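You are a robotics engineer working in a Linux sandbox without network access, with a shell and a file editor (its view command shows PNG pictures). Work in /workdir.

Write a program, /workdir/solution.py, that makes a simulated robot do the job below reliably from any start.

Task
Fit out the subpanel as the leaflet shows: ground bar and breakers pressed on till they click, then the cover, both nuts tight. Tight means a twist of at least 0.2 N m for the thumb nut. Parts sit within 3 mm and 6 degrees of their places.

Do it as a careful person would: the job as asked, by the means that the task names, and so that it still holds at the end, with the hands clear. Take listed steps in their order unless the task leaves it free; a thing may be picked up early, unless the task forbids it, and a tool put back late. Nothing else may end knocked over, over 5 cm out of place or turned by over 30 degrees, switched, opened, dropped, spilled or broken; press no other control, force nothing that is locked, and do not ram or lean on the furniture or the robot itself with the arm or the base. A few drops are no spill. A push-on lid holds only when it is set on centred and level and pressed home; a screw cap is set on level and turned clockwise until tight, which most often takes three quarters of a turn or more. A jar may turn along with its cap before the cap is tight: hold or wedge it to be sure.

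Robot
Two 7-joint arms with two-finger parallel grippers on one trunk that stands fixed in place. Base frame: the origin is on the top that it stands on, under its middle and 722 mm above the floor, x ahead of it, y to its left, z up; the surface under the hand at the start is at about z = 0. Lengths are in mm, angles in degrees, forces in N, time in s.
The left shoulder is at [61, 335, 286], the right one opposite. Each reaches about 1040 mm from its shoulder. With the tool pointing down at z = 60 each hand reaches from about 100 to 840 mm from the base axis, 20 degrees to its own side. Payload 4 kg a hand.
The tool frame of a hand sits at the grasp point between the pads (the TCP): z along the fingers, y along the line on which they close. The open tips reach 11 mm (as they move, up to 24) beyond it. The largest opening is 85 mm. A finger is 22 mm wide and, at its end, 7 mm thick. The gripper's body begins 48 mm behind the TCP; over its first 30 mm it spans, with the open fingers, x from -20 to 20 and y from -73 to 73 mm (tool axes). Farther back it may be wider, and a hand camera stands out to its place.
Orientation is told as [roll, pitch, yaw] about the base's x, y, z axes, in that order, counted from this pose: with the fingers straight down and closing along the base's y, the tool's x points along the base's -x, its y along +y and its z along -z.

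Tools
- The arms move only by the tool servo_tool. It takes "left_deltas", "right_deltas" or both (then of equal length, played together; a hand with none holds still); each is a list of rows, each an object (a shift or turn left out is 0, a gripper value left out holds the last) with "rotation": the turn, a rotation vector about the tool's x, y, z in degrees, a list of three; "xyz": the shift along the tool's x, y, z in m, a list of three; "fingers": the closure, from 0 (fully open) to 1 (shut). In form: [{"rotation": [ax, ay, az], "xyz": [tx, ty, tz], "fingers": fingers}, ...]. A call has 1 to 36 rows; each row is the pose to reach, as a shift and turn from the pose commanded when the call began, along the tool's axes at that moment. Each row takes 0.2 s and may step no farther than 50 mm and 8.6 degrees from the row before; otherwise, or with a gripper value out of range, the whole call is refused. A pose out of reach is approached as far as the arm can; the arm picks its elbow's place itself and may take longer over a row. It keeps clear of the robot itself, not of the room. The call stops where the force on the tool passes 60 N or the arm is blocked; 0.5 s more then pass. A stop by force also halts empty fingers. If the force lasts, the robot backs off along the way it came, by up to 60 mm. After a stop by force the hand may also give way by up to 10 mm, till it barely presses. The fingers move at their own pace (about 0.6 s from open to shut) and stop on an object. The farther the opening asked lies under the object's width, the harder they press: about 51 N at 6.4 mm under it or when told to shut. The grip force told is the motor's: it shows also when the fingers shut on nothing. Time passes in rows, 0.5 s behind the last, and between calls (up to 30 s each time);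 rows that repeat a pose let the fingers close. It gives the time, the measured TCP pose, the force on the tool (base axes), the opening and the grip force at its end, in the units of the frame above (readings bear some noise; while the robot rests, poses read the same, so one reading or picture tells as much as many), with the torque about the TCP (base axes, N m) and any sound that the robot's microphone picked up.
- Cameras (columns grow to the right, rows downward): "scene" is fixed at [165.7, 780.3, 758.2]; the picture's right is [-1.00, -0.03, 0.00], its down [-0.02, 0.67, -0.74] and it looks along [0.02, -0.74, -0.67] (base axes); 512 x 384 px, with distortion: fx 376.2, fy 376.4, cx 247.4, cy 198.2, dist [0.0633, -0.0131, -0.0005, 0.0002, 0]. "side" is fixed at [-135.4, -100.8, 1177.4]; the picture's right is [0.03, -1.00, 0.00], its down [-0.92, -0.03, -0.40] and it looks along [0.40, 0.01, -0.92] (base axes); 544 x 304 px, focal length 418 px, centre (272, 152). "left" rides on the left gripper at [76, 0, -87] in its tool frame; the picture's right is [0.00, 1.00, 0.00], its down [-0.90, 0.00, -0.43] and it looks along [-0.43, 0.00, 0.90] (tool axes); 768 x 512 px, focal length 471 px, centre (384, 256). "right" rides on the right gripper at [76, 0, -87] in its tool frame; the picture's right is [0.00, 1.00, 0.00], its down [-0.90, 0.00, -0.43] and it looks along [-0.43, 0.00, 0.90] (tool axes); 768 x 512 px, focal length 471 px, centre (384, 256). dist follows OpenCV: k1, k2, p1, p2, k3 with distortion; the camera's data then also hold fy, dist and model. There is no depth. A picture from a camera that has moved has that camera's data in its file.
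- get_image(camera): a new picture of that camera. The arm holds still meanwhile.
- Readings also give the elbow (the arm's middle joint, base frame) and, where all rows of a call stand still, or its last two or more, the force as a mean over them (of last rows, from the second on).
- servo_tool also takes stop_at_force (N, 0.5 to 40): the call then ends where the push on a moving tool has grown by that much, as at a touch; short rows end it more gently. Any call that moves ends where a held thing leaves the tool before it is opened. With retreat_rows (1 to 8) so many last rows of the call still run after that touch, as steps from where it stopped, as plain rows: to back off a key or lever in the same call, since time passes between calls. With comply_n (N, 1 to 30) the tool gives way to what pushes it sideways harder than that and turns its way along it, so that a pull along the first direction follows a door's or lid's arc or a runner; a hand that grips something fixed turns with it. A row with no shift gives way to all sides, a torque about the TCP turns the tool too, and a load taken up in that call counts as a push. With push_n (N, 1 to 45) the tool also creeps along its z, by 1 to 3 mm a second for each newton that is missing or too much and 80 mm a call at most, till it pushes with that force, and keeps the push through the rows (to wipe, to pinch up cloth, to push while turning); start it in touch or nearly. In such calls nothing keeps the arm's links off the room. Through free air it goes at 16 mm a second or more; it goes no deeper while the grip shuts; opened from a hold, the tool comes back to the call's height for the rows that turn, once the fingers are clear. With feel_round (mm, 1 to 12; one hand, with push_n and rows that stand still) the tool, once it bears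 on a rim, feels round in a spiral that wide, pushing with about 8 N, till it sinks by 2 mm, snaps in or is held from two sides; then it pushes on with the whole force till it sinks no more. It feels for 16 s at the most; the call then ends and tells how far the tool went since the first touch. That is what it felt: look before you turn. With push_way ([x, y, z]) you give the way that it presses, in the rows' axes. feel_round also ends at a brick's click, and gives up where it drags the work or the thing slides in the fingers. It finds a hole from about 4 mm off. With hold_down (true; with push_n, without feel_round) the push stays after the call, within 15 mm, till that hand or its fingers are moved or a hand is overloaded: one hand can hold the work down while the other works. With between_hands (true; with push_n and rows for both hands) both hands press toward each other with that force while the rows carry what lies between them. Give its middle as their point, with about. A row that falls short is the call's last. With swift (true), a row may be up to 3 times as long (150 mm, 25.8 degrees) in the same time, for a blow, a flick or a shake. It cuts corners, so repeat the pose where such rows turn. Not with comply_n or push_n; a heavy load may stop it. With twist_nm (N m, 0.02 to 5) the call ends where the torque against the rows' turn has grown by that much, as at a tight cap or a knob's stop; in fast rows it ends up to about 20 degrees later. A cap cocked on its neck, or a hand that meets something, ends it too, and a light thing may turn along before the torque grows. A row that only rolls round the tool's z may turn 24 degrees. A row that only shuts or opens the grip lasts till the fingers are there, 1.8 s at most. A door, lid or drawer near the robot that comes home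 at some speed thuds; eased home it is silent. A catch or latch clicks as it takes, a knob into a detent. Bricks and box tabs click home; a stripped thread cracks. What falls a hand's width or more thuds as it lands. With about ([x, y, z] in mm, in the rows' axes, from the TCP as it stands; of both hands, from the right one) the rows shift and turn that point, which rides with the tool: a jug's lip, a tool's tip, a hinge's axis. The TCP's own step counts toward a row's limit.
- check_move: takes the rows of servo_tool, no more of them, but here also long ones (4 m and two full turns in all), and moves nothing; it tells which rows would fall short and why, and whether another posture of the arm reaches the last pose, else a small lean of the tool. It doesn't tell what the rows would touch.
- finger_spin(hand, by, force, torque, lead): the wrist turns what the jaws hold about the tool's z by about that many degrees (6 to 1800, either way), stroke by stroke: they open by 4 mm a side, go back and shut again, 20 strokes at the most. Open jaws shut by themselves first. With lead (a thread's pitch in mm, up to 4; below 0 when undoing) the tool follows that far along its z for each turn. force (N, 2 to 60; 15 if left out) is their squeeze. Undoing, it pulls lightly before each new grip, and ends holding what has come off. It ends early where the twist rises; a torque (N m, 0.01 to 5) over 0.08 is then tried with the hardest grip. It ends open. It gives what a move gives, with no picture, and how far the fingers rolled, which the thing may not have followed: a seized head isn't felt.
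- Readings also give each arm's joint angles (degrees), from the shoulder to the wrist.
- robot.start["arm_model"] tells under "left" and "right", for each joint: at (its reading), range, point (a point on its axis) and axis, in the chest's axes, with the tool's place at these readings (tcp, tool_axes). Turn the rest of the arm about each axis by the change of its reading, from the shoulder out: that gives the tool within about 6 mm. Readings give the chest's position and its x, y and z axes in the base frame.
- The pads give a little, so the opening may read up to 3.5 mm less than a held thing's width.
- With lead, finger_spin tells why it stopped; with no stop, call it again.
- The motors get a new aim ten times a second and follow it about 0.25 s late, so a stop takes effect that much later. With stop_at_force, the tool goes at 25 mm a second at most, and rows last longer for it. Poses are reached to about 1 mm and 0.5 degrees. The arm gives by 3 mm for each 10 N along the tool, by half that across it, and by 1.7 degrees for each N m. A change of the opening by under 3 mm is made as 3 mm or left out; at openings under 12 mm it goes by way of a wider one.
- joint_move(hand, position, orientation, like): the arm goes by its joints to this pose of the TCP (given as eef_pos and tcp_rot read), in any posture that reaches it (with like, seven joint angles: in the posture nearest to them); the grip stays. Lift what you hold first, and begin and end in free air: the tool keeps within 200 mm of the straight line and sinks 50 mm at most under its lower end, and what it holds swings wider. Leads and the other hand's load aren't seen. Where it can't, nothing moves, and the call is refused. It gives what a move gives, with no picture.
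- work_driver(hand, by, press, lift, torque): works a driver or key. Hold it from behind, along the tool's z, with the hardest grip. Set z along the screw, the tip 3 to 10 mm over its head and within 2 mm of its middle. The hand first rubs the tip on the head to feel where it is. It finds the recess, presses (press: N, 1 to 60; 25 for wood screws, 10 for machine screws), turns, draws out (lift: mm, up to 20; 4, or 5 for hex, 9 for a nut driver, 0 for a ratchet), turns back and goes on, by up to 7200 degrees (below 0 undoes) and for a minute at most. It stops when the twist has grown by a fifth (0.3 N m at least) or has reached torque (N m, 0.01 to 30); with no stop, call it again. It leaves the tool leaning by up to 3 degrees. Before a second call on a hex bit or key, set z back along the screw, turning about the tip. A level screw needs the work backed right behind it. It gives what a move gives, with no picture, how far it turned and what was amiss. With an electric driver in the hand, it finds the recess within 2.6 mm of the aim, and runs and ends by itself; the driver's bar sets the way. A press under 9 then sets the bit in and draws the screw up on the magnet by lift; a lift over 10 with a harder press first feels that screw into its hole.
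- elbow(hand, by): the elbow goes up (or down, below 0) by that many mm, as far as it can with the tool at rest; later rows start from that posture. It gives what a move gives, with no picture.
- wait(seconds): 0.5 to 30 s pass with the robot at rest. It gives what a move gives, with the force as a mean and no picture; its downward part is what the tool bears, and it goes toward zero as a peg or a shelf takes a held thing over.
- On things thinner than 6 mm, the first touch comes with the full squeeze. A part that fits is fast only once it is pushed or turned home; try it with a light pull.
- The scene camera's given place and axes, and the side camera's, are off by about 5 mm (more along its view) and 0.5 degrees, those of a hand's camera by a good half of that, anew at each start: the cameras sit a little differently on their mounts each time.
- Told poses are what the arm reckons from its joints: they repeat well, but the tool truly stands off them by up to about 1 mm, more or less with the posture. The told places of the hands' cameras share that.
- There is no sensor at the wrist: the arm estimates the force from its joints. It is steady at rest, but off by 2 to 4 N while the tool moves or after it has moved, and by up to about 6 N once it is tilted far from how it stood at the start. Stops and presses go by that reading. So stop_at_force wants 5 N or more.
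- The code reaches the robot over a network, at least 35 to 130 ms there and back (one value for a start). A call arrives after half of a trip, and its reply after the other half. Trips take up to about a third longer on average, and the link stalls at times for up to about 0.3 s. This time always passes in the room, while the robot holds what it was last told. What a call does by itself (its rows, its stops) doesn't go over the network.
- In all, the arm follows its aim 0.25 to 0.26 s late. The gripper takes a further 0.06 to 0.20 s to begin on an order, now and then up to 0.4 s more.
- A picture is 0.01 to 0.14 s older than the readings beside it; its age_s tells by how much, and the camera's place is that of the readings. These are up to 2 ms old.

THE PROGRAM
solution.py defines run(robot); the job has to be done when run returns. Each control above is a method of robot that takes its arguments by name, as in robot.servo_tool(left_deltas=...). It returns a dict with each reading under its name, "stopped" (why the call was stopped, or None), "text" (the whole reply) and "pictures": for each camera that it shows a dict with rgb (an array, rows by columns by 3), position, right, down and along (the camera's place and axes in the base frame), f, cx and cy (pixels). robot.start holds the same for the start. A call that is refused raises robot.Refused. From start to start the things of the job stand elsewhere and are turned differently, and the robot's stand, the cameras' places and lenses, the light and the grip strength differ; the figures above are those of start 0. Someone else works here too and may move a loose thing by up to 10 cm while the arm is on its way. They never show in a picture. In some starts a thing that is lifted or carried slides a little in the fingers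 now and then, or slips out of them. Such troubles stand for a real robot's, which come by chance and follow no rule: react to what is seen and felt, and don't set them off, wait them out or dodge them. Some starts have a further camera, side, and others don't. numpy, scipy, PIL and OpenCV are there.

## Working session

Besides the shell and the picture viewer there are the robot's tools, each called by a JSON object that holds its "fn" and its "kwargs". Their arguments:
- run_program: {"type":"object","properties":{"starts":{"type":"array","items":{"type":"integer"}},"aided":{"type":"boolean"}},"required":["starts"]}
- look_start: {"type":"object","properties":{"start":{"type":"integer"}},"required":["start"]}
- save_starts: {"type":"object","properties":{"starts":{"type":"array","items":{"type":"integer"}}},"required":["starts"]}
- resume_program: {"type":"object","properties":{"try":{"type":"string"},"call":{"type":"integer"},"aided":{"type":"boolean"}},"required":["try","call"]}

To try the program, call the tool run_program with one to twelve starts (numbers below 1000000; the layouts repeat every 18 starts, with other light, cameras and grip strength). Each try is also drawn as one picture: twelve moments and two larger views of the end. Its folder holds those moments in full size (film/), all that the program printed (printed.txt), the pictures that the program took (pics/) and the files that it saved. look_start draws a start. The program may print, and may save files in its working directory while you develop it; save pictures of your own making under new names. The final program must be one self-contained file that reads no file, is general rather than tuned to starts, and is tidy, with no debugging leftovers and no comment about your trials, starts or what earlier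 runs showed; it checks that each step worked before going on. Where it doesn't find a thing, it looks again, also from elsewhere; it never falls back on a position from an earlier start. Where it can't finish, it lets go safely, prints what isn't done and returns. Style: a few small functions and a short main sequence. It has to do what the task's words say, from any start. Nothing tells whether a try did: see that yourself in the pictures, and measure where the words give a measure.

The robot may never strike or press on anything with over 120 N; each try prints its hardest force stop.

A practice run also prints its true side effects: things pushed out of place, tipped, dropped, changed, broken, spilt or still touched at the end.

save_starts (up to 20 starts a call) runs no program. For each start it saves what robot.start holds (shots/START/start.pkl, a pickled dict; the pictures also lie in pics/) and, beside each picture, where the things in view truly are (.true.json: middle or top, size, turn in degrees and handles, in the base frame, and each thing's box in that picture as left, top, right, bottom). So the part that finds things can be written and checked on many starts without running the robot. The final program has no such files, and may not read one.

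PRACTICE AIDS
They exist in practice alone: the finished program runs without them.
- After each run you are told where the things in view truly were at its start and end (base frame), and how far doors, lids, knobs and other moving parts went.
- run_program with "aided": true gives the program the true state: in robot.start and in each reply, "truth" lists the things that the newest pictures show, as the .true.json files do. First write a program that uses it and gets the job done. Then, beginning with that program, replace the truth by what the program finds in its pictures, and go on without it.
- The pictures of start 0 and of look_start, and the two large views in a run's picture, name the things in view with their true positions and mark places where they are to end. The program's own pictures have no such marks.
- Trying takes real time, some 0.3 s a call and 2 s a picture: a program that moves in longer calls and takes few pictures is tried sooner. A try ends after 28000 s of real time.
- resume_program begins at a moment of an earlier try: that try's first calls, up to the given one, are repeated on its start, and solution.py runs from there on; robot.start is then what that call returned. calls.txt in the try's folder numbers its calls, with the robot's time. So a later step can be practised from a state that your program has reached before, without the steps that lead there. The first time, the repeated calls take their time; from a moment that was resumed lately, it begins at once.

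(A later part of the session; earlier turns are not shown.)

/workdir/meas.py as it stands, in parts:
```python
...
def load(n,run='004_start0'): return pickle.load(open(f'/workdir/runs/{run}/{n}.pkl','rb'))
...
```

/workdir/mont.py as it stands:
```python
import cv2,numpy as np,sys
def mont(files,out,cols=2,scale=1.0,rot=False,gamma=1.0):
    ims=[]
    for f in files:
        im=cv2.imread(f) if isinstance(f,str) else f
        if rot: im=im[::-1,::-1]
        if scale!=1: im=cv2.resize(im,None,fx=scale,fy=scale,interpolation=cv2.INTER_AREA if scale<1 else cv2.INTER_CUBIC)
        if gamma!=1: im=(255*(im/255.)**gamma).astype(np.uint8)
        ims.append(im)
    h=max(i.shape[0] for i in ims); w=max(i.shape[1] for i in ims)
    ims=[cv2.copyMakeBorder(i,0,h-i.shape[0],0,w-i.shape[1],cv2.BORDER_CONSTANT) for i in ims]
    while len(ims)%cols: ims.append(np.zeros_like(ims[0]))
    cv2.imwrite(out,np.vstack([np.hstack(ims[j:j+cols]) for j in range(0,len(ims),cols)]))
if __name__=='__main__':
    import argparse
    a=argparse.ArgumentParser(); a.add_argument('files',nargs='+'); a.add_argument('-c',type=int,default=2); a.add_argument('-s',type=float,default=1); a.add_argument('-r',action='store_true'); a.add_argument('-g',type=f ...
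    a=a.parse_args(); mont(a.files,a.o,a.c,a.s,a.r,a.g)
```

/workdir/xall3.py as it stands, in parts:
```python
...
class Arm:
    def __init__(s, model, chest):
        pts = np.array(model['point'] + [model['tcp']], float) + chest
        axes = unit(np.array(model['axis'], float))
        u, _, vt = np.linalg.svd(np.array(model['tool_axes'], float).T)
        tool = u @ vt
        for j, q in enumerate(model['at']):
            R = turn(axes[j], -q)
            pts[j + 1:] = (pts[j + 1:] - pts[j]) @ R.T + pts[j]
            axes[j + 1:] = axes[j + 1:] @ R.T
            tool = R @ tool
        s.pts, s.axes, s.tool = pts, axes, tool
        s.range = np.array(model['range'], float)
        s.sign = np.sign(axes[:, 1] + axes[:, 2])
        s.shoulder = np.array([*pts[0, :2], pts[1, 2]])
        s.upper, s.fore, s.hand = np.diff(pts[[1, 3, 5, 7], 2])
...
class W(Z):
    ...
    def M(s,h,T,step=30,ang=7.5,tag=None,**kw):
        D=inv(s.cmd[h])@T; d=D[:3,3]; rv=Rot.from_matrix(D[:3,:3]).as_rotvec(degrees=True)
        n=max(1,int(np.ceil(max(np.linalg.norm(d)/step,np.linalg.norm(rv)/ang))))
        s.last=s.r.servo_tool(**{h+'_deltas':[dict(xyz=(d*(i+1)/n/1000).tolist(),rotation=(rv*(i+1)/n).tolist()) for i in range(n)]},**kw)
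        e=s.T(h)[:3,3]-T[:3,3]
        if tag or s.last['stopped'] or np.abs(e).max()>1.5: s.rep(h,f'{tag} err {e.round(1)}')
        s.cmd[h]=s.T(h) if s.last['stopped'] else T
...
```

```bash
cd /workdir; head -c 5000 runs/008_start18/printed.txt; cat runs/008_start18/calls.txt | head -40; python mont.py runs/008_start18/heldnut.png runs/008_start18/prenut-129.png runs/008_start18/donenut-129.png runs/008_start18/prenut129.png -c 2
```

```text
jm right [ 400. -450.  300.] dq 51.0 dt 3.3 err [ 0.5 -0.5  0.2] qerr 1.7 fk [-0.3  0.5  0.2] 
jm left [397. 245. 169.] dq 30.0 dt 2.2 err [-0.3 -0.2  0.2] qerr 2.8 fk [-0.5  0.5  0. ] 
found thumb nut [397.0, 245.0, 9.0] -66.0 0
found thumb nut [397.0, 245.0, 9.0] -66.0 0
down err [-0.1 -0.2 -0.1] t 10.0 [396.9, 244.8, 29.0] [0.1, 0.0, -0.1] F [2.0, 0.3, 3.1] M [-0.09, 0.3, 0.1] w 45.2 g 0.1  
shut t 11.2 [396.7, 244.8, 29.2] [0.1, 0.0, -0.1] F [2.1, 0.3, 3.3] M [-0.05, 0.33, 0.12] w 27.0 g 42.0  
jm left [300. -50. 175.] dq 66.0 dt 4.3 err [-0.  -0.3 -0.3] qerr 1.9 fk [-0.4 -0.5  0.5] 
  truth thumb nut [531.0, 210.0, 9.0] -15.0 0
  truth thumb nut [300.0, -50.0, 96.0] -156.0 0
set err [ 0.1 -0.3 10.2] t 21.3 [300.2, -50.7, 103.3] [0.1, 0.0, -90.0] F [0.9, -1.0, 3.6] M [0.18, 0.08, 0.08] w 27.0 g 41.4 stopped in row 9 (left hand): F the row's line, as far along as th 
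  truth thumb nut [531.0, 210.0, 9.0] -15.0 0
  truth thumb nut [300.0, -51.0, 82.0] -156.0 0
spin t 79.3 [299.8, -51.0, 101.0] [0.7, -0.4, -90.0] F [-0.1, 1.6, 0.6] M [-0.21, 0.01, -0.05] w 40.3 g 0.1  ['fingers rolled: 720.0', 'strokes: 5']
  truth thumb nut [531.0, 210.0, 9.0] -15.0 0
  truth thumb nut [300.0, -51.0, 80.0] -157.0 0
spin t 137.7 [300.5, -51.5, 99.8] [-0.6, -0.5, -89.8] F [0.4, -0.8, 1.6] M [0.11, 0.06, -0.1] w 40.3 g 0.0  ['fingers rolled: 720.0', 'strokes: 5']
  truth thumb nut [531.0, 210.0, 9.0] -15.0 0
  truth thumb nut [300.0, -51.0, 78.0] -162.0 0
spin t 204.4 [299.9, -50.7, 98.3] [-0.3, 0.7, -23.1] F [-0.2, 1.1, 1.1] M [-0.13, -0.01, -0.07] w 39.1 g 0.0 the twist at the wrist rose to the torque asked for ['fingers rolled: 682.0', 'strokes: 6']
  truth thumb nut [531.0, 210.0, 9.0] -15.0 0
  truth thumb nut [300.0, -51.0, 77.0] -156.0 0
jm left [531. 210. 169.] dq 32.0 dt 2.5 err [ 0.1  0.2 -0.7] qerr 0.9 fk [-0.1  0.1 -0.1] 
found thumb nut [531.0, 210.0, 9.0] -15.0 0
found thumb nut [531.0, 210.0, 9.0] -15.0 0
down err [-0.5 -0.3 -0.9] t 212.6 [530.5, 209.7, 28.2] [0.1, 0.3, -0.1] F [1.4, -0.3, 0.8] M [0.14, 0.08, 0.05] w 45.2 g 0.0  
shut t 213.8 [530.9, 209.8, 29.3] [0.1, 0.2, -0.1] F [-0.6, -0.6, 1.0] M [0.09, -0.08, -0.03] w 25.8 g 41.5  
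refused left [ 300. -309.  175.] [ 74.  61.  22.  30. 161. -90.  26.] it found no way there; nothing moved
refused left [ 300. -309.  175.] [ 79.  63.  43.  31. 142. -93.  32.] it found no way there; nothing moved
refused left [ 300. -309.  175.] [  61.   65.  -43.   29. -142.  -93.   10.] it found no way there; nothing moved
None err [3.5 9.1 0.4] t 221.8 [304.0, -299.7, 117.5] [0.1, -0.1, -88.3] F [1.0, -0.1, 0.8] M [0.01, 0.14, -0.06] w 25.8 g 42.0  ['left hand out of reach, approached as far as the arm can: row 20 (row 20: joint 7 at its end (1 is at the shoulder); short by 10.0 mm and 2.0 degrees)']
  truth thumb nut [304.0, -300.0, 97.0] -103.0 0
  truth thumb nut [300.0, -51.0, 77.0] -156.0 0
set err [ 3.8  9.6 16.9] t 224.1 [304.3, -299.2, 110.0] [0.1, -0.1, -88.2] F [1.8, 0.2, -0.1] M [0.26, 0.12, -0.01] w 25.8 g 41.3 stopped in row 7 (left hand): F the row's line, as far along as th 
  truth thumb nut [304.0, -299.0, 90.0] -103.0 0
  truth thumb nut [300.0, -51.0, 77.0] -156.0 0
feel t 229.4 [302.8, -295.7, 105.3] [-0.1, -1.2, -88.2] F [0.5, 1.2, 2.6] M [-0.18, -0.01, 0.03] w 25.8 g 41.7 stopped in row 3 (left hand): it sank and bears again, or is held from two sides; the commanded pose is now the measured one ['the left tool went since the first touch: [-1.0, 4.3, -5.8]']
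  truth thumb nut [302.0, -296.0, 85.0] -103.0 4
  truth thumb nut [300.0, -51.0, 77.0] -156.0 0
spin t 246.5 [299.9, -296.5, 102.6] [0.1, 1.2, 92.0] F [0.5, -0.3, 0.5] M [0.14, 0.32, 0.03] w 4.9 g 41.5 the grip shut on nothing ['fingers rolled: 0.0', 'strokes: 0']
  truth thumb nut [335.0, -248.0, 13.0] 128.0 180
  truth thumb nut [300.0, -51.0, 77.0] -156.0 0
spin t 296.4 [300.5, -309.2, 100.8] [0.5, 0.6, 105.3] F [0.5, 0.3, 1.2] M [-0.08, 0.16, -0.17] w 11.0 g 0.0 it turns too hard, or the strokes slip, at about 0.23 N m ['fingers rolled: 140.0', 'strokes: 7']
  truth thumb nut [335.0, -248.0, 13.0] 128.0 180
  truth thumb nut [300.0, -51.0, 77.0] -156.0 0
spin t 342.1 [299.4, -308.9, 100.0] [0.2, 0.0, 177.3] F [0.3, -0.5, 1.7] M [0.11, -0.01, -0.09] w 12.2 g 0.0 the twist at the wrist rose to the torque asked for ['fingers rolled: 216.0', 'strokes: 6']
  truth thumb nut [335.0, -248.0, 13.0] 128.0 180
  truth thumb nut [300.0, -51.0, 77.0] -156.0 0
1 3.3 s joint_move
2 4.9 s servo_tool
3 7.1 s joint_move
4 7.2 s get_image
5 8.5 s servo_tool
6 8.6 s get_image
7 10.0 s servo_tool
8 11.2 s servo_tool
9 13.0 s servo_tool
10 13.1 s get_image
11 17.3 s joint_move
12 18.5 s servo_tool
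13 18.6 s get_image
14 18.8 s get_image
15 21.3 s servo_tool
16 21.4 s get_image
17 79.3 s finger_spin
18 79.5 s get_image
19 137.7 s finger_spin
20 137.8 s get_image
21 204.4 s finger_spin
22 204.5 s get_image
23 204.6 s get_image
24 206.1 s servo_tool
25 207.1 s servo_tool
26 209.6 s joint_move
27 209.8 s get_image
28 211.0 s servo_tool
29 211.1 s get_image
30 212.6 s servo_tool
31 213.8 s servo_tool
32 215.4 s servo_tool
33 215.5 s get_image
34 221.8 s servo_tool
35 221.9 s get_image
36 222.1 s get_image
37 224.1 s servo_tool
38 224.2 s get_image
39 229.4 s servo_tool
40 229.5 s get_image
```

View /workdir/v/m.png

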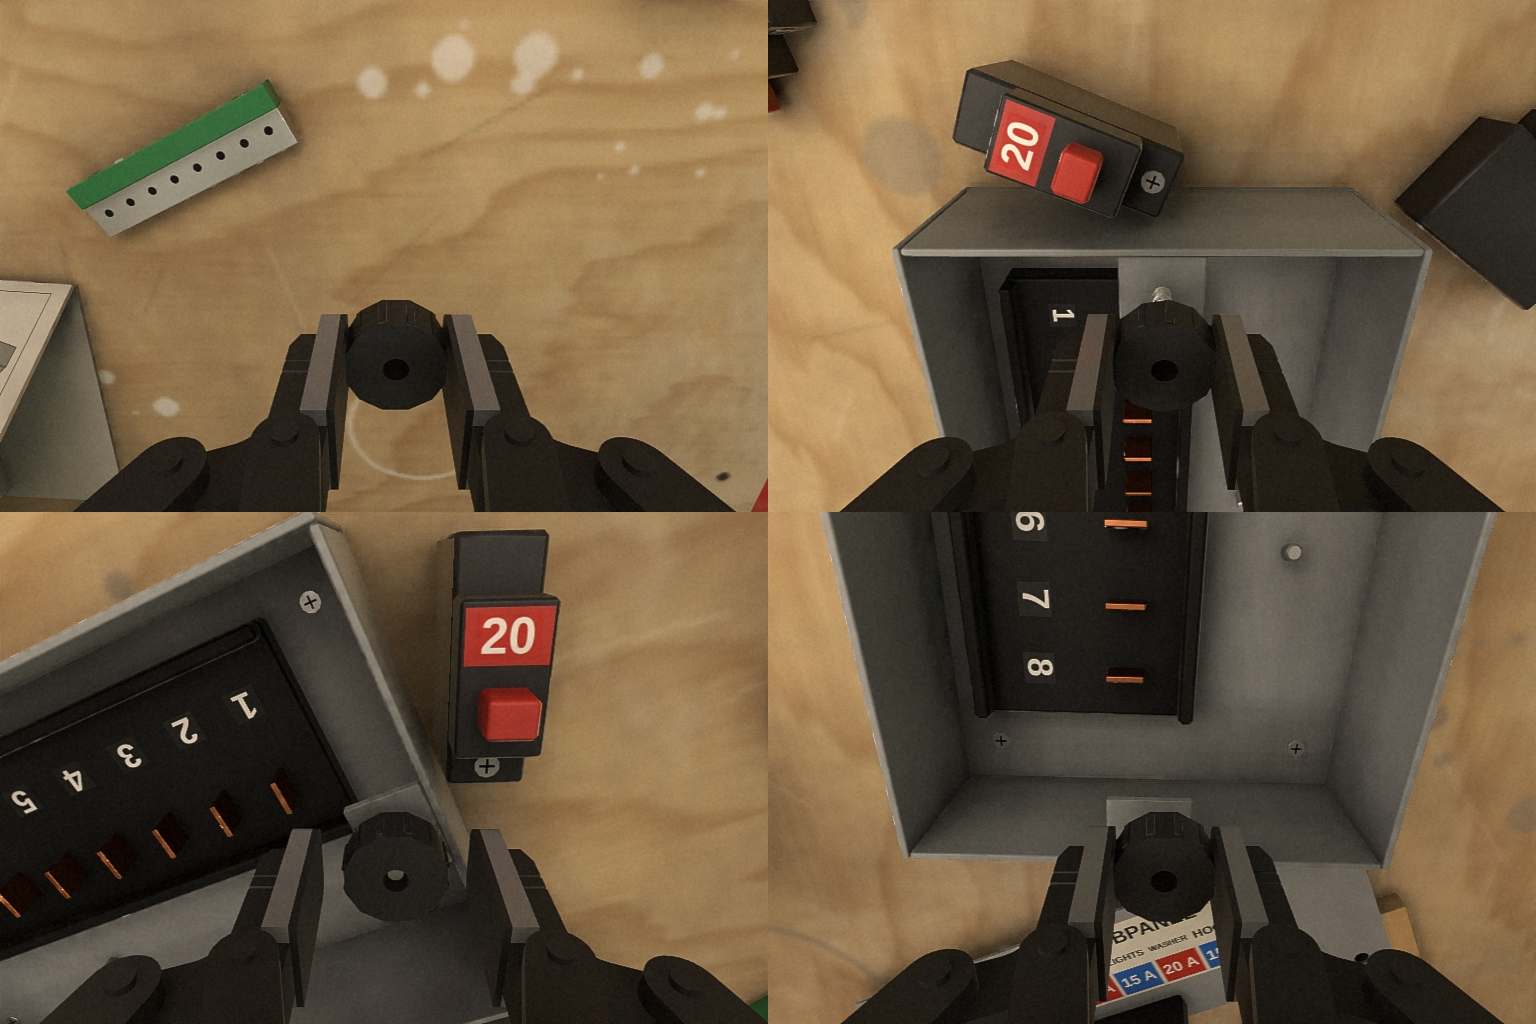

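```bash
cd /workdir
python mont.py $(for s in 0 2 6 8 10 14 15 17 1; do echo shots/$s/pics/*scene.png; done) -c 3 -s 1.2; python - <<'EOF'
import pickle,numpy as np
for s in range(18):
    d=pickle.load(open(f'/workdir/shots/{s}/start.pkl','rb'))
    p=d['pictures']; print(s,np.round(p['scene']['position']),np.round(p['side']['position']) if 'side' in p else None,np.round(d['left_eef_pos']),np.round(d['right_eef_pos']),np.round(d['left_joint angles']),np.round(d['right_joint angles']))
EOF
```

```text
0 [166. 780. 758.] [-135. -101. 1177.] [432. 157. 362.] [ 470. -272.  347.] [  8.  15. -22.  80.   6.  86. 150.] [-38.  34. -82.  81.  34.  93. 139.]
1 [682. 446. 884.] [ -278. -1054.  1119.] [437. 142. 332.] [ 433. -153.  338.] [  4.  18. -31.  83.   9.  82. 145.] [ -5.  19. -42.  83.  13.  83. 142.]
2 [ 650. -555. 1037.] [-381.  595. 1186.] [422. 182. 336.] [ 428. -168.  280.] [ -1.  13. -30.  88.   7.  81. 151.] [ -9.  20. -45.  94.  15.  72. 142.]
3 [-235.  351.  738.] [ 700. -363. 1121.] [459.  26. 360.] [ 453. -393.  289.] [ 15.  32. -45.  61.  22.  94. 127.] [  34.   19.   58.   96.  -16.   75. -153.]
4 [ 616. -761.  745.] [ -56. -937.  348.] [502. 401. 298.] [365. -90. 346.] [  31.   29.   65.   85.  -26.   82. -146.] [ 23.  12. -19.  87.   4.  82. 138.]
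5 [ 582. -896.  752.] [  14.   84. 1105.] [422. 182. 330.] [ 409. -211.  372.] [ -6.  14. -36.  89.   9.  80. 149.] [-34.  20. -74.  85.  19.  89. 141.]
6 [-62. 857. 912.] [ 310.   88. 1249.] [339. 468. 369.] [452.  83. 308.] [ -21.   -0.    6.   96.    0.   85. -153.] [ 46.  37.   0.  53.  -0.  90. 134.]
7 [ 683. -416.  961.] [-187.   72. 1122.] [405. 463. 368.] [375.  22. 377.] [  16.    8.   44.   88.   -6.   86. -152.] [ 48.  22.  -0.  66.   0.  92. 132.]
8 [-123. -229.  999.] [ 223. -374. 1531.] [532. 282. 277.] [ 425. -177.  287.] [-22.  31. -47.  80.  23.  78. 155.] [-12.  19. -46.  94.  14.  73. 143.]
9 [313. 733. 829.] [-325.  628. 1225.] [460. 288. 354.] [452. -83. 330.] [-39.  25. -69.  82.  23.  88. 151.] [ 20.  22. -19.  75.   7.  83. 142.]
10 [ 727. -865.  774.] [ -88. -120. 1122.] [364.  96. 350.] [ 396. -236.  342.] [ 20.  11. -21.  87.   4.  83. 138.] [129. -28.  83.  96.  28.  88. 132.]
11 [-136.  355.  958.] [-152. -398. 1540.] [542. -34. 284.] [ 334. -316.  365.] [ 33.  44. -12.  46.   8.  91. 139.] [ 92. -24.  61. 102.  21.  90. 146.]
12 [-203. -565. 1048.] [ -98.  147. 1170.] [454. 300. 296.] [ 447. -108.  274.] [-44.  29. -74.  92.  28.  80. 147.] [  9.  24. -31.  87.  12.  73. 139.]
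13 [-429.  420. 1278.] [ -36.  -65. 1168.] [449. 417. 302.] [454. -69. 366.] [  11.   14.   30.   93.   -7.   75. -159.] [ 24.  23. -16.  67.   6.  90. 142.]
14 [1126. -332.  903.] [ 474. -192. 1136.] [451.  94. 285.] [ 469. -348.  290.] [ 12.  24. -29.  83.  12.  76. 138.] [  46.   25.   71.   94.  -24.   79. -151.]
15 [ 496. 1492.  832.] [  75.   54. 1108.] [ 64. 801. 278.] [374.  42. 333.] [-82.  24.  11.  82.  -4.  75. -86.] [ 52.  24.   4.  71.  -2.  85. 132.]
16 [ 148. 1194.  898.] [-116.  -53. 1574.] [388. 493. 296.] [373.  56. 251.] [  -3.    9.   28.   99.   -4.   73. -148.] [ 52.  28.   1.  80.  -0.  72. 130.]
17 [1437. -635. 1090.] [ 802. -380. 1127.] [425. 176. 319.] [ 408. -211.  357.] [ -6.  16. -38.  89.  10.  78. 147.] [-34.  20. -74.  87.  20.  87. 140.]
```

View /workdir/v/m.png

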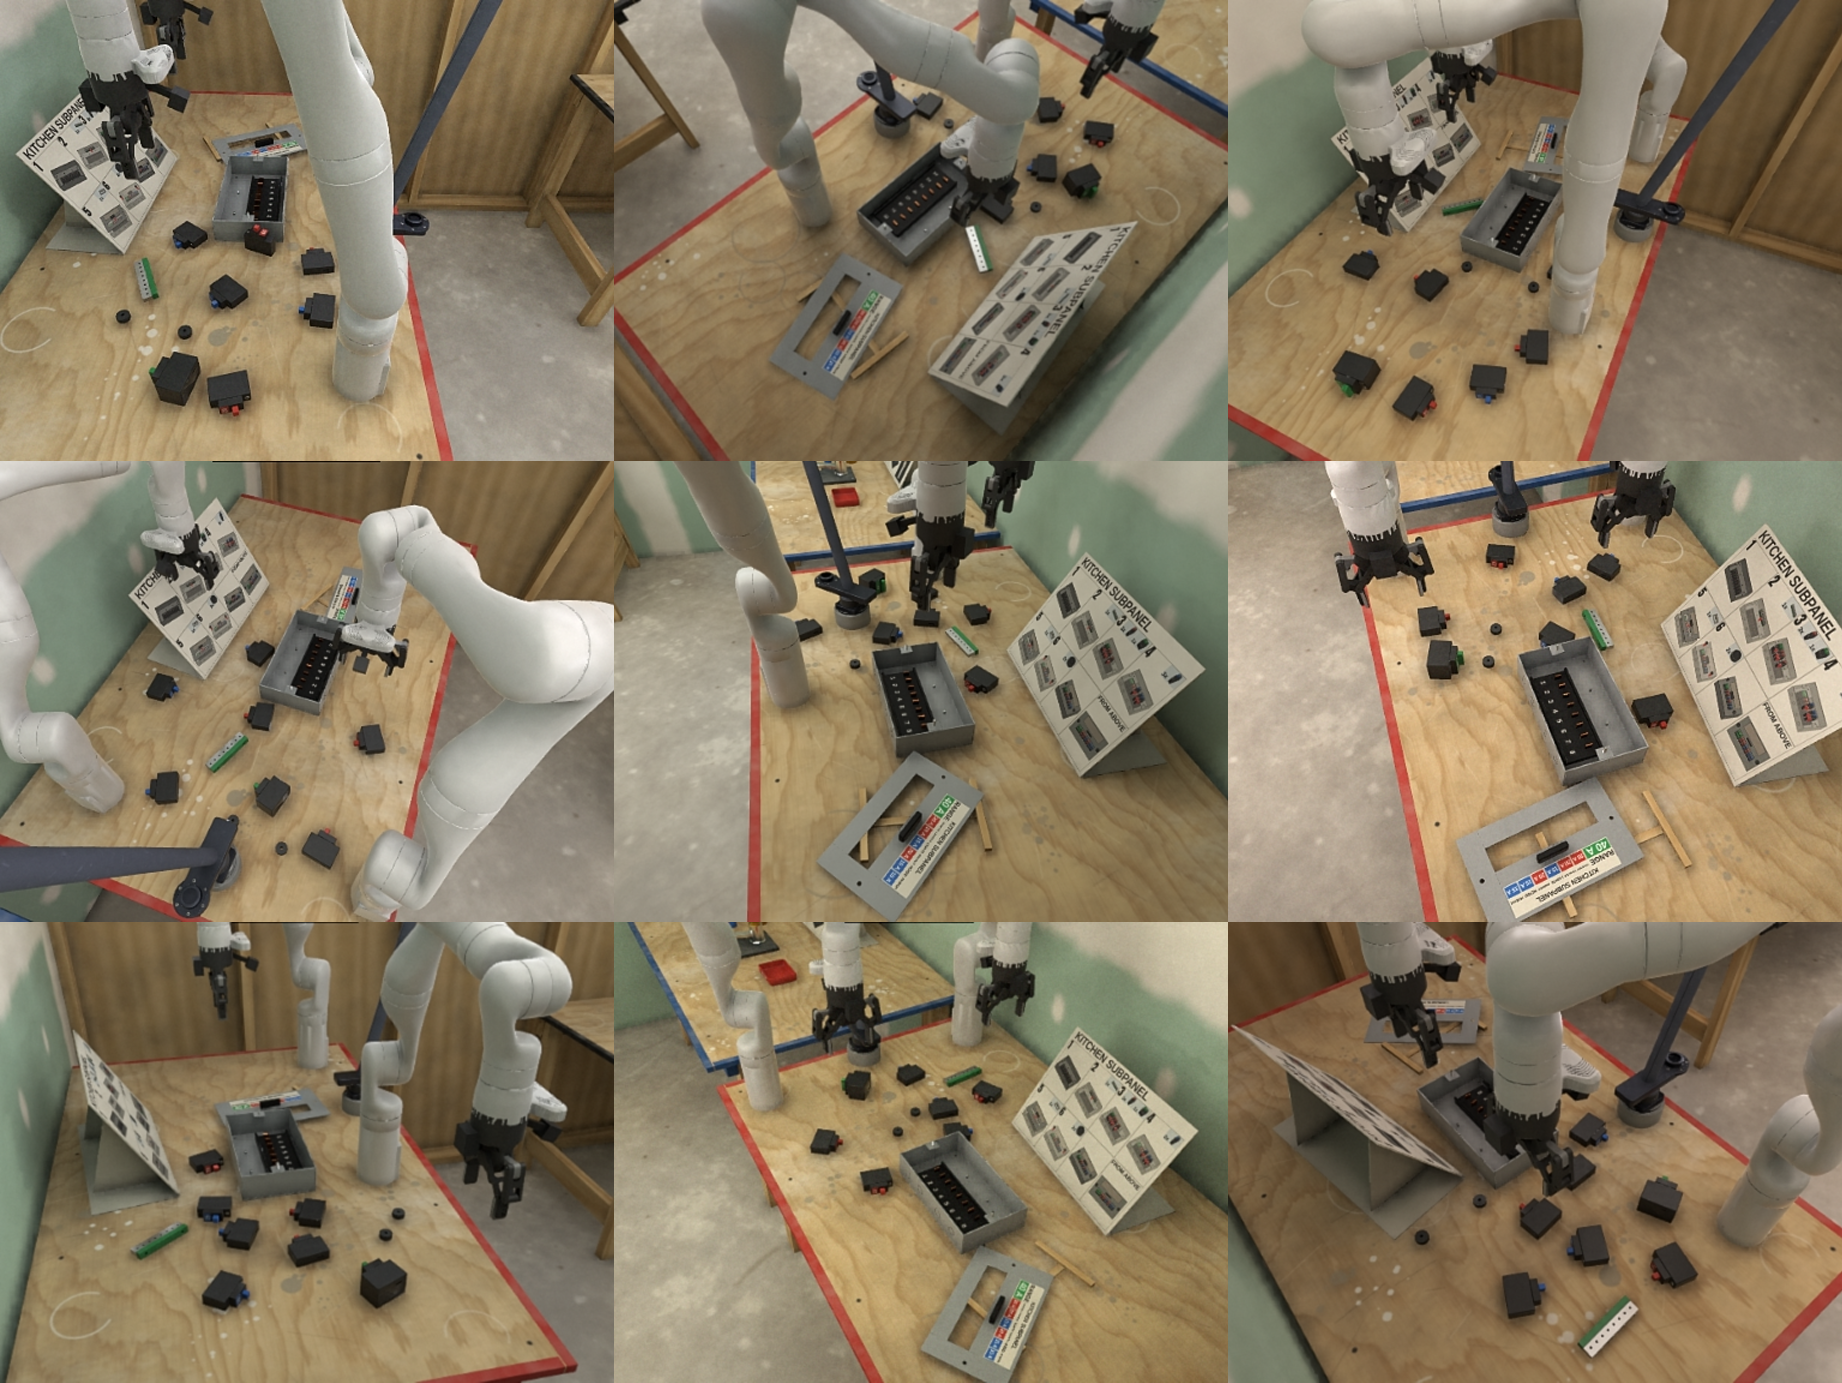

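```bash
cd /workdir; python - <<'EOF'
import pickle,numpy as np,cv2
np.set_printoptions(precision=0,suppress=True)
def ray(s,uv):
    p=pickle.load(open(f'shots/{s}/start.pkl','rb'))['pictures']['scene']
    K=np.array([[p['f'],0,p['cx']],[0,p.get('fy',p['f']),p['cy']],[0,0,1]])
    x=cv2.undistortPoints(np.array([[uv]],float),K,np.array(p.get('dist',[0]*5),float))[0,0]
    d=np.array(p['right'])*x[0]+np.array(p['down'])*x[1]+np.array(p['along']); return np.array(p['position']),d/np.linalg.norm(d)
def tri(L):
    A=0;b=0
    for s,uv in L:
        o,d=ray(s,uv); M=np.eye(3)-np.outer(d,d); A=A+M; b=b+M@o
    return np.linalg.solve(A,b)
print('circle',tri([(0,(343,183)),(2,(212,65)),(6,(368,175)),(8,(161,363)),(10,(179,99))]))
print('front',tri([(2,(251,97)),(6,(327,165)),(8,(190,301)),(10,(212,110))]))
B=tri([(2,(228,73)),(6,(347,167)),(8,(177,331)),(10,(195,103))]);print('base',B)
N=[]
for s,uv in [(0,(408,4)),(2,(201,0)),(6,(472,0)),(8,(0,337)),(10,(173,1))]:
    o,d=ray(s,uv); n=np.cross(d,B-o); N.append(n/np.linalg.norm(n))
d=np.linalg.svd(np.array(N))[2][-1]; print('pole',d/d[2]*1000)
def gnd(s,uv): o,d=ray(s,uv); return o-d*o[2]/d[2]
print('wall0',gnd(0,(0,243)),gnd(0,(35,195)), 'right end',gnd(0,(180,77)),gnd(0,(245,78)),'front edge',gnd(0,(345,230)),gnd(0,(370,380)))
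print('wall8',gnd(8,(30,252)),gnd(8,(200,30)),'end',gnd(8,(395,72)),'front',gnd(8,(335,380)))
print('wall15',gnd(15,(5,300)),gnd(15,(62,95)),'end',gnd(15,(288,103)),'front',gnd(15,(478,370)))
print('wall17',gnd(17,(355,105)),gnd(17,(505,300)),'corner',gnd(17,(90,135)),gnd(17,(200,380)))
print('wall10',gnd(10,(330,80)),gnd(10,(510,300)),'front',gnd(10,(115,150)),gnd(10,(118,380)))
EOF
python mont.py $(for s in 0 2 6 8 10 14 15 17 4; do echo shots/$s/pics/*side.png; done) -c 3 -s 1.1
```

```text
circle [-70.   2. 112.]
front [ 70.   8. 100.]
base [ -4.   4. 118.]
pole [-236.  -12. 1000.]
wall0 [832. 132.   0.] [828. -57.   0.] right end [ 532. -893.    0.] [ 230. -895.    0.] front edge [-79.  59.  -0.] [-62. 456.   0.]
wall8 [ 80. 526.  -0.] [1261.  503.    0.] end [1265. -377.    0.] front [  49. -395.    0.]
wall15 [836. 507.   0.] [ 800. -786.    0.] end [-131. -489.    0.] front [-95. 919.   0.]
wall17 [221. 490.   0.] [1084.  289.    0.] corner [ -74. -416.    0.] [ 911. -464.    0.]
wall10 [239. 592.   0.] [ 977. -159.    0.] front [-175. -219.    0.] [ 361. -741.    0.]
```

View /workdir/v/m.png

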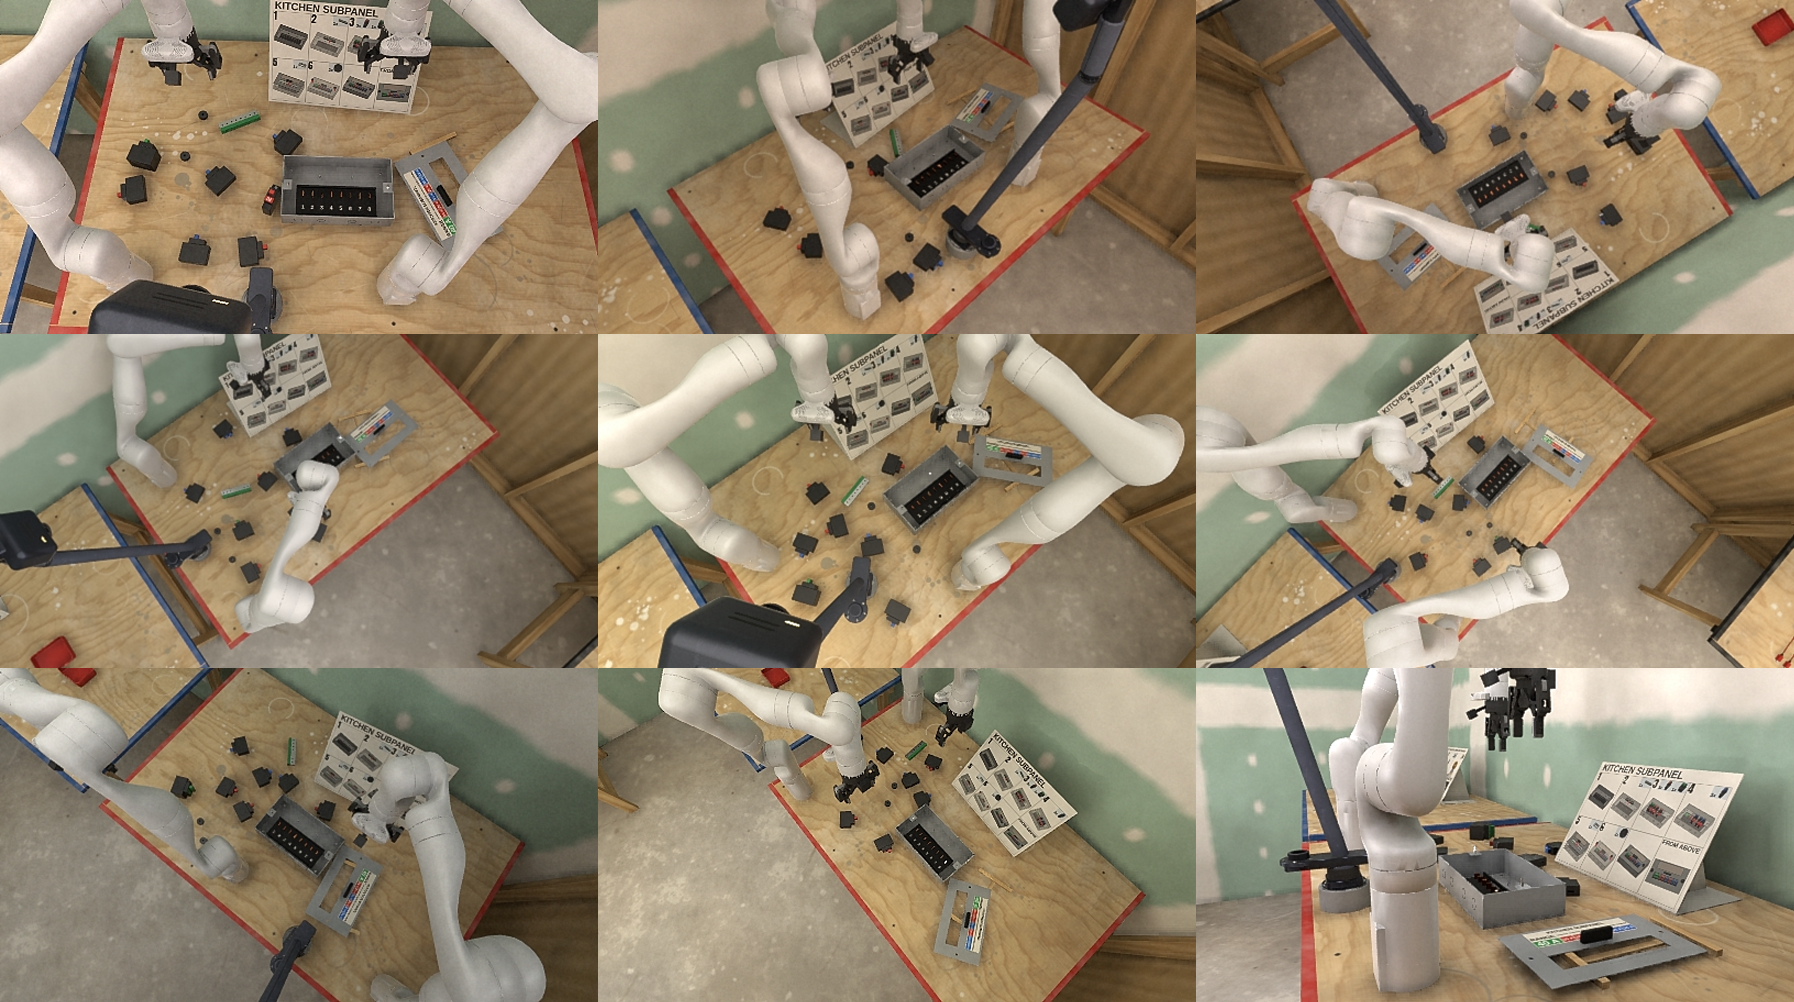

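```bash
cd /workdir
mkdir -p src; cat > src/a_geometry.py <<'EOF'
"""Fits out the subpanel: ground bar, breakers, cover and thumb nuts, in the leaflet's order.

The hand cameras find the parts by matching their shapes. A part that lies the wrong way up or
out of the fitting hand's reach is first set down anew. Lengths are in mm, angles in degrees.
"""
from itertools import product

import cv2
import numpy as np
from scipy.optimize import least_squares
from scipy.spatial.transform import Rotation

X, Y, Z = np.eye(3)
inv = np.linalg.inv


class Setback(Exception):
    """A step did not work; the text says why."""


# ---------------------------------------------------------------- geometry

def norm(v):
    return np.linalg.norm(v, axis=-1)


def unit(v):
    return v / norm(v)[..., None]


def turn(axis, degrees):
    """Rotation matrices about a unit axis, for one angle or an array of them."""
    angle = np.radians(np.asarray(degrees, float))[..., None, None]
    x, y, z = axis
    cross = np.array([[0, -z, y], [z, 0, -x], [-y, x, 0]], float)
    return np.eye(3) + np.sin(angle) * cross + (1 - np.cos(angle)) * (cross @ cross)


def frame(rotation, position=(0, 0, 0)):
    matrix = np.eye(4)
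    matrix[:3, :3], matrix[:3, 3] = rotation, position
    return matrix


def pose(x=0, y=0, z=0, yaw=0, pitch=0, roll=0):
    return frame(turn(Z, yaw) @ turn(Y, pitch) @ turn(X, roll), (x, y, z))


def squared(axes):
    """The rotation matrix nearest to these columns."""
    u, _, vt = np.linalg.svd(np.array(axes, float))
    return u @ vt


def screw(step):
    """The frame of a shift and a rotation vector, given as six numbers."""
    return frame(Rotation.from_rotvec(step[3:], degrees=True).as_matrix(), step[:3])


def step_between(start, end):
    """The shift and rotation vector that lead from one frame to another, in the first's axes."""
    move = inv(start) @ end
    return np.r_[move[:3, 3], Rotation.from_matrix(move[:3, :3]).as_rotvec(degrees=True)]


def at(place, points):
    return np.asarray(points, float) @ place[:3, :3].T + place[:3, 3]


def prism(polygon, heights, colour, place=np.eye(4)):
    """A convex solid: its lower and upper ring of corners, and its colour."""
    rings = [[(x, y, z) for x, y in polygon] for z in heights]
    return at(place, rings), colour


def block(x, y, z, colour='grey', place=np.eye(4)):
    """A cuboid; each extent is a pair of limits or a half width."""
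    (x0, x1), (y0, y1), z = (sorted(e) if np.ndim(e) else (-e, e) for e in (x, y, z))
    return prism([(x0, y0), (x1, y0), (x1, y1), (x0, y1)], z, colour, place)


def peg(x, y, radius, z, colour='grey', place=np.eye(4), sides=8):
    angles = np.arange(sides) * 2 * np.pi / sides
    return prism(np.c_[x + radius * np.cos(angles), y + radius * np.sin(angles)], z, colour, place)


def rod(start, end, radius):
    along = unit(np.subtract(end, start, dtype=float))
    across = unit(np.cross(along, np.eye(3)[np.abs(along).argmin()]))
    place = frame(np.c_[across, np.cross(along, across), along], start)
    return peg(0, 0, radius, (0, norm(np.subtract(end, start))), place=place)


def placed(solids, place):
    return [(at(place, rings), colour) for rings, colour in solids]


class Body:
    """A union of convex solids that tells distances and where rays meet it."""

    def __init__(self, solids):
        self.solids = solids
        normals, offsets = [], []
        for (low, high), _ in solids:
            up = unit(high[0] - low[0])
            faces = np.vstack([unit(np.cross(np.roll(low, -1, 0) - low, up)), up, -up])
            normals.append(faces)
            offsets.append((faces * np.vstack([low, high[0], low[0]])).sum(1))
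        self.first = np.cumsum([0] + [len(faces) for faces in normals[:-1]])
        self.normals, self.offsets = np.vstack(normals), np.concatenate(offsets)

    def distance(self, points):
        """A lower bound of each point's distance; below zero inside."""
        outside = self.normals @ points.reshape(-1, 3).T - self.offsets[:, None]
        nearest = np.min([part.max(0) for part in np.split(outside, self.first[1:])], 0)
        return nearest.reshape(points.shape[:-1])

    def cast(self, origin, rays):
        """For each ray the depth at which it meets the body (or inf), and the solid it meets."""
        slope = rays @ self.normals.T + 1e-9
        depth = (self.offsets - self.normals @ origin) / slope
        enter = np.maximum.reduceat(np.where(slope < 0, depth, -np.inf), self.first, 1)
        leave = np.minimum.reduceat(np.where(slope > 0, depth, np.inf), self.first, 1)
        enter = np.where((enter < leave) & (enter > 0), enter, np.inf)
        return enter.min(1), enter.argmin(1)


def edge_points(solids, spacing):
    """Points spread along the solids' edges, and the edges' directions there."""
    points, directions = [], []
    for (low, high), _ in solids:
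        starts = np.vstack([low, high, low])
        ends = np.vstack([np.roll(low, -1, 0), np.roll(high, -1, 0), high])
        for start, end in zip(starts, ends):
            length = norm(end - start)
            count = int(np.ceil(length / spacing(length))) if length > 1.2 else 0
            points += [start + (end - start) * (i + 1) / (count + 1) for i in range(count)]
            directions += [(end - start) / length] * count
    return np.array(points), np.array(directions)


def skin_points(solids, spacing):
    """Points on the faces of cuboids, their corners included."""
    points = []
    for (low, high), _ in solids:
        edges = np.array([low[1], low[3], high[0]]) - low[0]
        grid = np.array(list(product(*(np.linspace(0, 1, int(n / spacing) + 2) for n in norm(edges)))))
        points.append(low[0] + grid[(grid % 1 == 0).any(1)] @ edges)
    return np.vstack(points)

EOF
cat > src/c_arm.py <<'EOF'

# ---------------------------------------------------------------- the robot's body

FULL_OPEN = 85
DOWN = pose(pitch=180)                      # the tool at roll, pitch and yaw 0
CAMERA = frame(np.c_[Y, (-.9027, 0, -.4303), (-.4303, 0, .9027)], (76, 0, -87))
REST_POSTURE = np.array([0, -25, 0, 75, 0, 110, 0.])
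MAST = [peg(0, 0, 54, (0, 80)), block((-108, 78), 34, (70, 128)),
        rod((0, 0, 100), (-260, 0, 1200), 26)]
PALM = [block(20, 73, (-93, -48)), block(38, 38, (-170, -78)), block((-56, -32), 16, (-122, -80)),
        block((62, 102), 15, (-116, -81)), block((30, 84), 46, (-162, -116))]


def tip_reach(width):
    """How far the fingertips reach beyond the TCP at this opening."""
    return np.sqrt(57.5 ** 2 - (width / 2 - 5.7) ** 2) - 33


def fingers(width):
    tip = tip_reach(width)
    pieces = [(11, 7, 38, 0), (11, 14, 38, 8), (14, 24, 44, 36), (16, 32, tip + 50, 43)]
    return [block(half, (side * width / 2, side * (width / 2 + thick)), (tip - back, tip - front))
            for half, thick, back, front in pieces for side in (-1, 1)]


def zyz_angles(rotation, flip):
    first = np.arctan2(rotation[:, 1, 2] * flip, rotation[:, 0, 2] * flip)
    second = np.arccos(np.clip(rotation[:, 2, 2], -1, 1)) * flip
    third = np.arctan2(rotation[:, 2, 1] * flip, -rotation[:, 2, 0] * flip)
    return np.degrees(np.c_[first, second, third])


class Arm:
    """Kinematics of one arm, from the model that the robot tells."""

    def __init__(self, model, chest):
        points = np.array(model['point'] + [model['tcp']], float) + chest
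        axes = unit(np.array(model['axis'], float))
        tool = squared(np.transpose(model['tool_axes']))
        for j, reading in enumerate(model['at']):
            undo = turn(axes[j], -reading)
            points[j + 1:] = (points[j + 1:] - points[j]) @ undo.T + points[j]
            axes[j + 1:] = axes[j + 1:] @ undo.T
            tool = undo @ tool
        self.points, self.axes, self.tool = points, axes, tool
        self.low, self.high = np.transpose(model['range'])
        self.shoulder = np.r_[points[0, :2], points[1, 2]]
        self.upper, self.fore, self.hand = np.diff(points[[1, 3, 5, 7], 2])

    def forward(self, angles):
        """Joint points with the TCP last, tool rotations and joint axes, for rows of angles."""
        rotation = np.tile(np.eye(3), (len(angles), 1, 1))
        points, axes = [np.tile(self.points[0], (len(angles), 1))], []
        for j in range(7):
            axes.append(rotation @ self.axes[j])
            rotation = rotation @ turn(self.axes[j], angles[:, j])
            points.append(points[-1] + rotation @ (self.points[j + 1] - self.points[j]))
        return np.stack(points, 1), rotation @ self.tool, np.stack(axes, 1)

    def tool_pose(self, angles):
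        points, rotation, _ = self.forward(angles[None])
        return frame(rotation[0], points[0, 7])

    def follow(self, angles, target):
        """Moves rows of angles to the target by small steps; also tells which get there well."""
        for _ in range(5):
            points, rotation, axes = self.forward(angles)
            twist = target[:3, :3] @ rotation.swapaxes(1, 2)
            twist = (twist - twist.swapaxes(1, 2))[:, [2, 0, 1], [1, 2, 0]] / 2
            error = np.c_[target[:3, 3] - points[:, 7], 300 * twist]
            rates = np.concatenate([np.cross(axes, points[:, 7:] - points[:, :7]), 300 * axes], 2)
            gain = np.linalg.solve(rates.swapaxes(1, 2) @ rates + 100 * np.eye(6), error[..., None])
            angles = angles + np.degrees(rates @ gain)[..., 0]
        return angles, (norm(error) < 1) & (self.leeway(angles) > 0)

    def leeway(self, angles):
        """Degrees left before a joint nears its end or the elbow or the wrist is stretched."""
        ends = np.minimum(angles - self.low, self.high - angles) - [8, 5, 8, 2, 8, 4, 8]
        return np.min([ends.min(1), angles[:, 3] - 20, np.abs(angles[:, 5]) - 12], 0)

    def postures(self, target):
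        """Joint angles that reach the target, with the elbow swung out by various amounts."""
        line = target[:3, 3] - self.hand * target[:3, 2] - self.shoulder
        span, line = norm(line), unit(line)
        bend = (span ** 2 - self.upper ** 2 - self.fore ** 2) / (2 * self.upper * self.fore)
        if not -.83 < bend < .95:
            return np.zeros((0, 7))
        bend = np.degrees(np.arccos(bend))
        ahead = (span ** 2 + self.upper ** 2 - self.fore ** 2) / (2 * span)
        up = turn(line, [.1, 20, -20, 45, -45]) @ unit(Z - line * line[2])
        z = unit(ahead * line + np.sqrt(self.upper ** 2 - ahead ** 2) * up)
        y = unit(np.cross(up, line))
        shoulder = np.stack([np.cross(y, z), y, z], 2)
        wrist = (shoulder @ turn(Y, bend)).swapaxes(1, 2) @ target[:3, :3] @ self.tool.T
        angles = np.vstack([np.c_[zyz_angles(shoulder, f), [bend] * len(up), zyz_angles(wrist, g)]
                            for f, g in product((1, -1), repeat=2)])
        angles *= np.sign(self.axes[:, 1] + self.axes[:, 2])
        angles, good = self.follow(angles[(np.abs(angles[:, [2, 4]]) < [110, 150]).all(1)], target)
        return angles[good]

    def links(self, angles):
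        """The arm as solids, without its hand."""
        points = self.forward(angles[None])[0][0]
        foot, elbow, wrist, tcp = self.shoulder * [1, 1, 0], points[3], points[5], points[7]
        joints = [(foot, self.shoulder), (self.shoulder, elbow), (elbow, wrist)]
        return [rod(a, b + 50 * unit(b - a), 62) for a, b in joints] + [
            rod(wrist + 50 * unit(wrist - tcp), (wrist + tcp) / 2, 54)]


class Space:
    """Tells how freely an arm moves among obstacles, with its fingers and what they hold."""

    def __init__(self, arm, obstacles, width, load=()):
        self.arm, self.obstacles = arm, Body(obstacles + [rod(arm.shoulder * [1, 1, 0], arm.shoulder, 56)])
        self.others = Body(obstacles)
        near, far = skin_points(fingers(width), 14), skin_points(PALM + list(load), 28)
        self.skin = np.vstack([near, far])
        self.padding = np.r_[[2.] * len(near), [8.] * len(far)]

    def hand_room(self, tools):
        """The hand's clearance at each of these tool poses."""
        skins = np.array([at(tool, self.skin) for tool in tools])
        return np.minimum(self.obstacles.distance(skins) - self.padding, skins[..., 2] - self.padding).min(1)

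    def arm_room(self, angles):
        """The links' clearance, from the obstacles and from the hand, at each row of angles."""
        points, rotation, _ = self.arm.forward(angles)
        shoulder, elbow, wrist, tcp = (points[:, [j]] for j in (1, 3, 5, 7))
        share = np.linspace(0, 1, 9)[:, None]
        upper = shoulder + share[2:] * (elbow - shoulder)
        lower = np.concatenate([elbow + share * (wrist - elbow), wrist + share[:4] * (tcp - wrist)], 1)
        skin = tcp + self.skin[::7] @ rotation.swapaxes(1, 2)
        return np.min([self.others.distance(upper).min(1) - 65,
                       np.minimum(self.obstacles.distance(lower), lower[..., 2]).min(1) - 55,
                       norm(skin[:, None] - upper[:, :, None]).min((1, 2)) - 75], 0)

    def room(self, angles):
        points, rotations, _ = self.arm.forward(angles)
        tools = [frame(rotation, tcp) for rotation, tcp in zip(rotations, points[:, 7])]
        return np.minimum(self.hand_room(tools), self.arm_room(angles))

    def passable(self, stops):
        """Whether the joints can run straight from stop to stop, with less room only near the ends."""
        legs = [np.linspace(a, b, int(np.abs(b - a).max() / 4) + 2) for a, b in zip(stops, stops[1:])]
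        angles = np.vstack(legs)
        first, last = (room - 1 + np.abs(angles - end).max(1)
                       for room, end in zip(self.room(angles[[0, -1]]), angles[[0, -1]]))
        needed = np.minimum(np.minimum(first, last), 25)
        return all((self.room(angles[rows]) >= needed[rows]).all()
                   for rows in (slice(2, None, 5), slice(None)) if len(angles[rows]))

    def route(self, start, end):
        """Stops that lead clear of everything from one posture to another, or None."""
        if self.passable([start, end]):
            return [start, end]
        dice = np.random.default_rng(0)
        for spread in np.linspace(0, 1, 60):
            stops = np.array([start, end])
            stops[:, 1:4] += (REST_POSTURE - stops)[:, 1:4] * dice.uniform(.1, .25 + spread, (2, 1)).clip(0, 1)
            stops += dice.normal(0, 25 * spread, (2, 7))
            stops = stops.clip(self.arm.low + 8, self.arm.high - 8)
            if self.passable([start, *stops, end]):
                return [start, *stops, end]
        return None

EOF
```

```text
(no output)
```

```bash
cd /workdir; df -h . | tail -1; du -sh runs/*; ls runs/008_start18 runs/008_start18/pics | head -50; cat runs/008_start18/pics/$(ls runs/008_start18/pics | grep json | grep -v true | tail -1); python - <<'EOF'
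import pickle
d=pickle.load(open('/workdir/shots/0/start.pkl','rb')); print(list(d)); print({k:v for k,v in d['pictures']['left'].items() if k!='rgb'})
EOF
```

```text
/dev/vda        252G  1.8G   80G   3% /
33M	runs/002_start0
102M	runs/004_start0
17M	runs/005_start0
52M	runs/006_start0
20M	runs/007_start0
27M	runs/008_start18
runs/008_start18:
calls.txt
donenut-129.pkl
donenut-129.png
donenut129.pkl
donenut129.png
film
film.png
heldnut.pkl
heldnut.png
pics
prenut-129.pkl
prenut-129.png
prenut129.pkl
prenut129.png
printed.txt
solution.py

runs/008_start18/pics:
000_left.json
000_left.png
000_right.json
000_right.png
000_scene.json
000_scene.png
000_side.json
000_side.png
005_left.json
005_left.png
007_left.json
007_left.png
012_left.json
012_left.png
016_left.json
016_left.png
017_left.json
017_left.png
019_left.json
019_left.png
022_left.json
022_left.png
025_left.json
025_left.png
028_left.json
028_left.png
029_left.json
029_left.png
033_left.json
033_left.png
035_left.json
{"position": [375.5, -312.4, 187.2], "right": [-0.0466, -0.9989, 0.004], "down": [-0.9018, 0.0438, 0.4298], "along": [-0.4295, 0.0164, -0.9029], "f": 471.4, "cx": 384.0, "cy": 256.0, "age_s": 0.036}['stopped', 'text', 'time_s', 'left_eef_pos', 'left_tcp_rot', 'left_contact_force', 'left_torque', 'left_width', 'left_grip_force', 'left_joint angles', 'left_elbow', 'right_eef_pos', 'right_tcp_rot', 'right_contact_force', 'right_torque', 'right_width', 'right_grip_force', 'right_joint angles', 'right_elbow', 'chest position', 'chest axes', 'pictures', 'arm_model']
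{'position': array([355.2, 157.2, 449.9]), 'right': array([ 2.e-04,  1.e+00, -8.e-04]), 'down': array([9.028e-01, 2.000e-04, 4.301e-01]), 'along': array([ 4.301e-01, -7.000e-04, -9.028e-01]), 'f': 471.4, 'cx': 384.0, 'cy': 256.0, 'age_s': 0.073}
```

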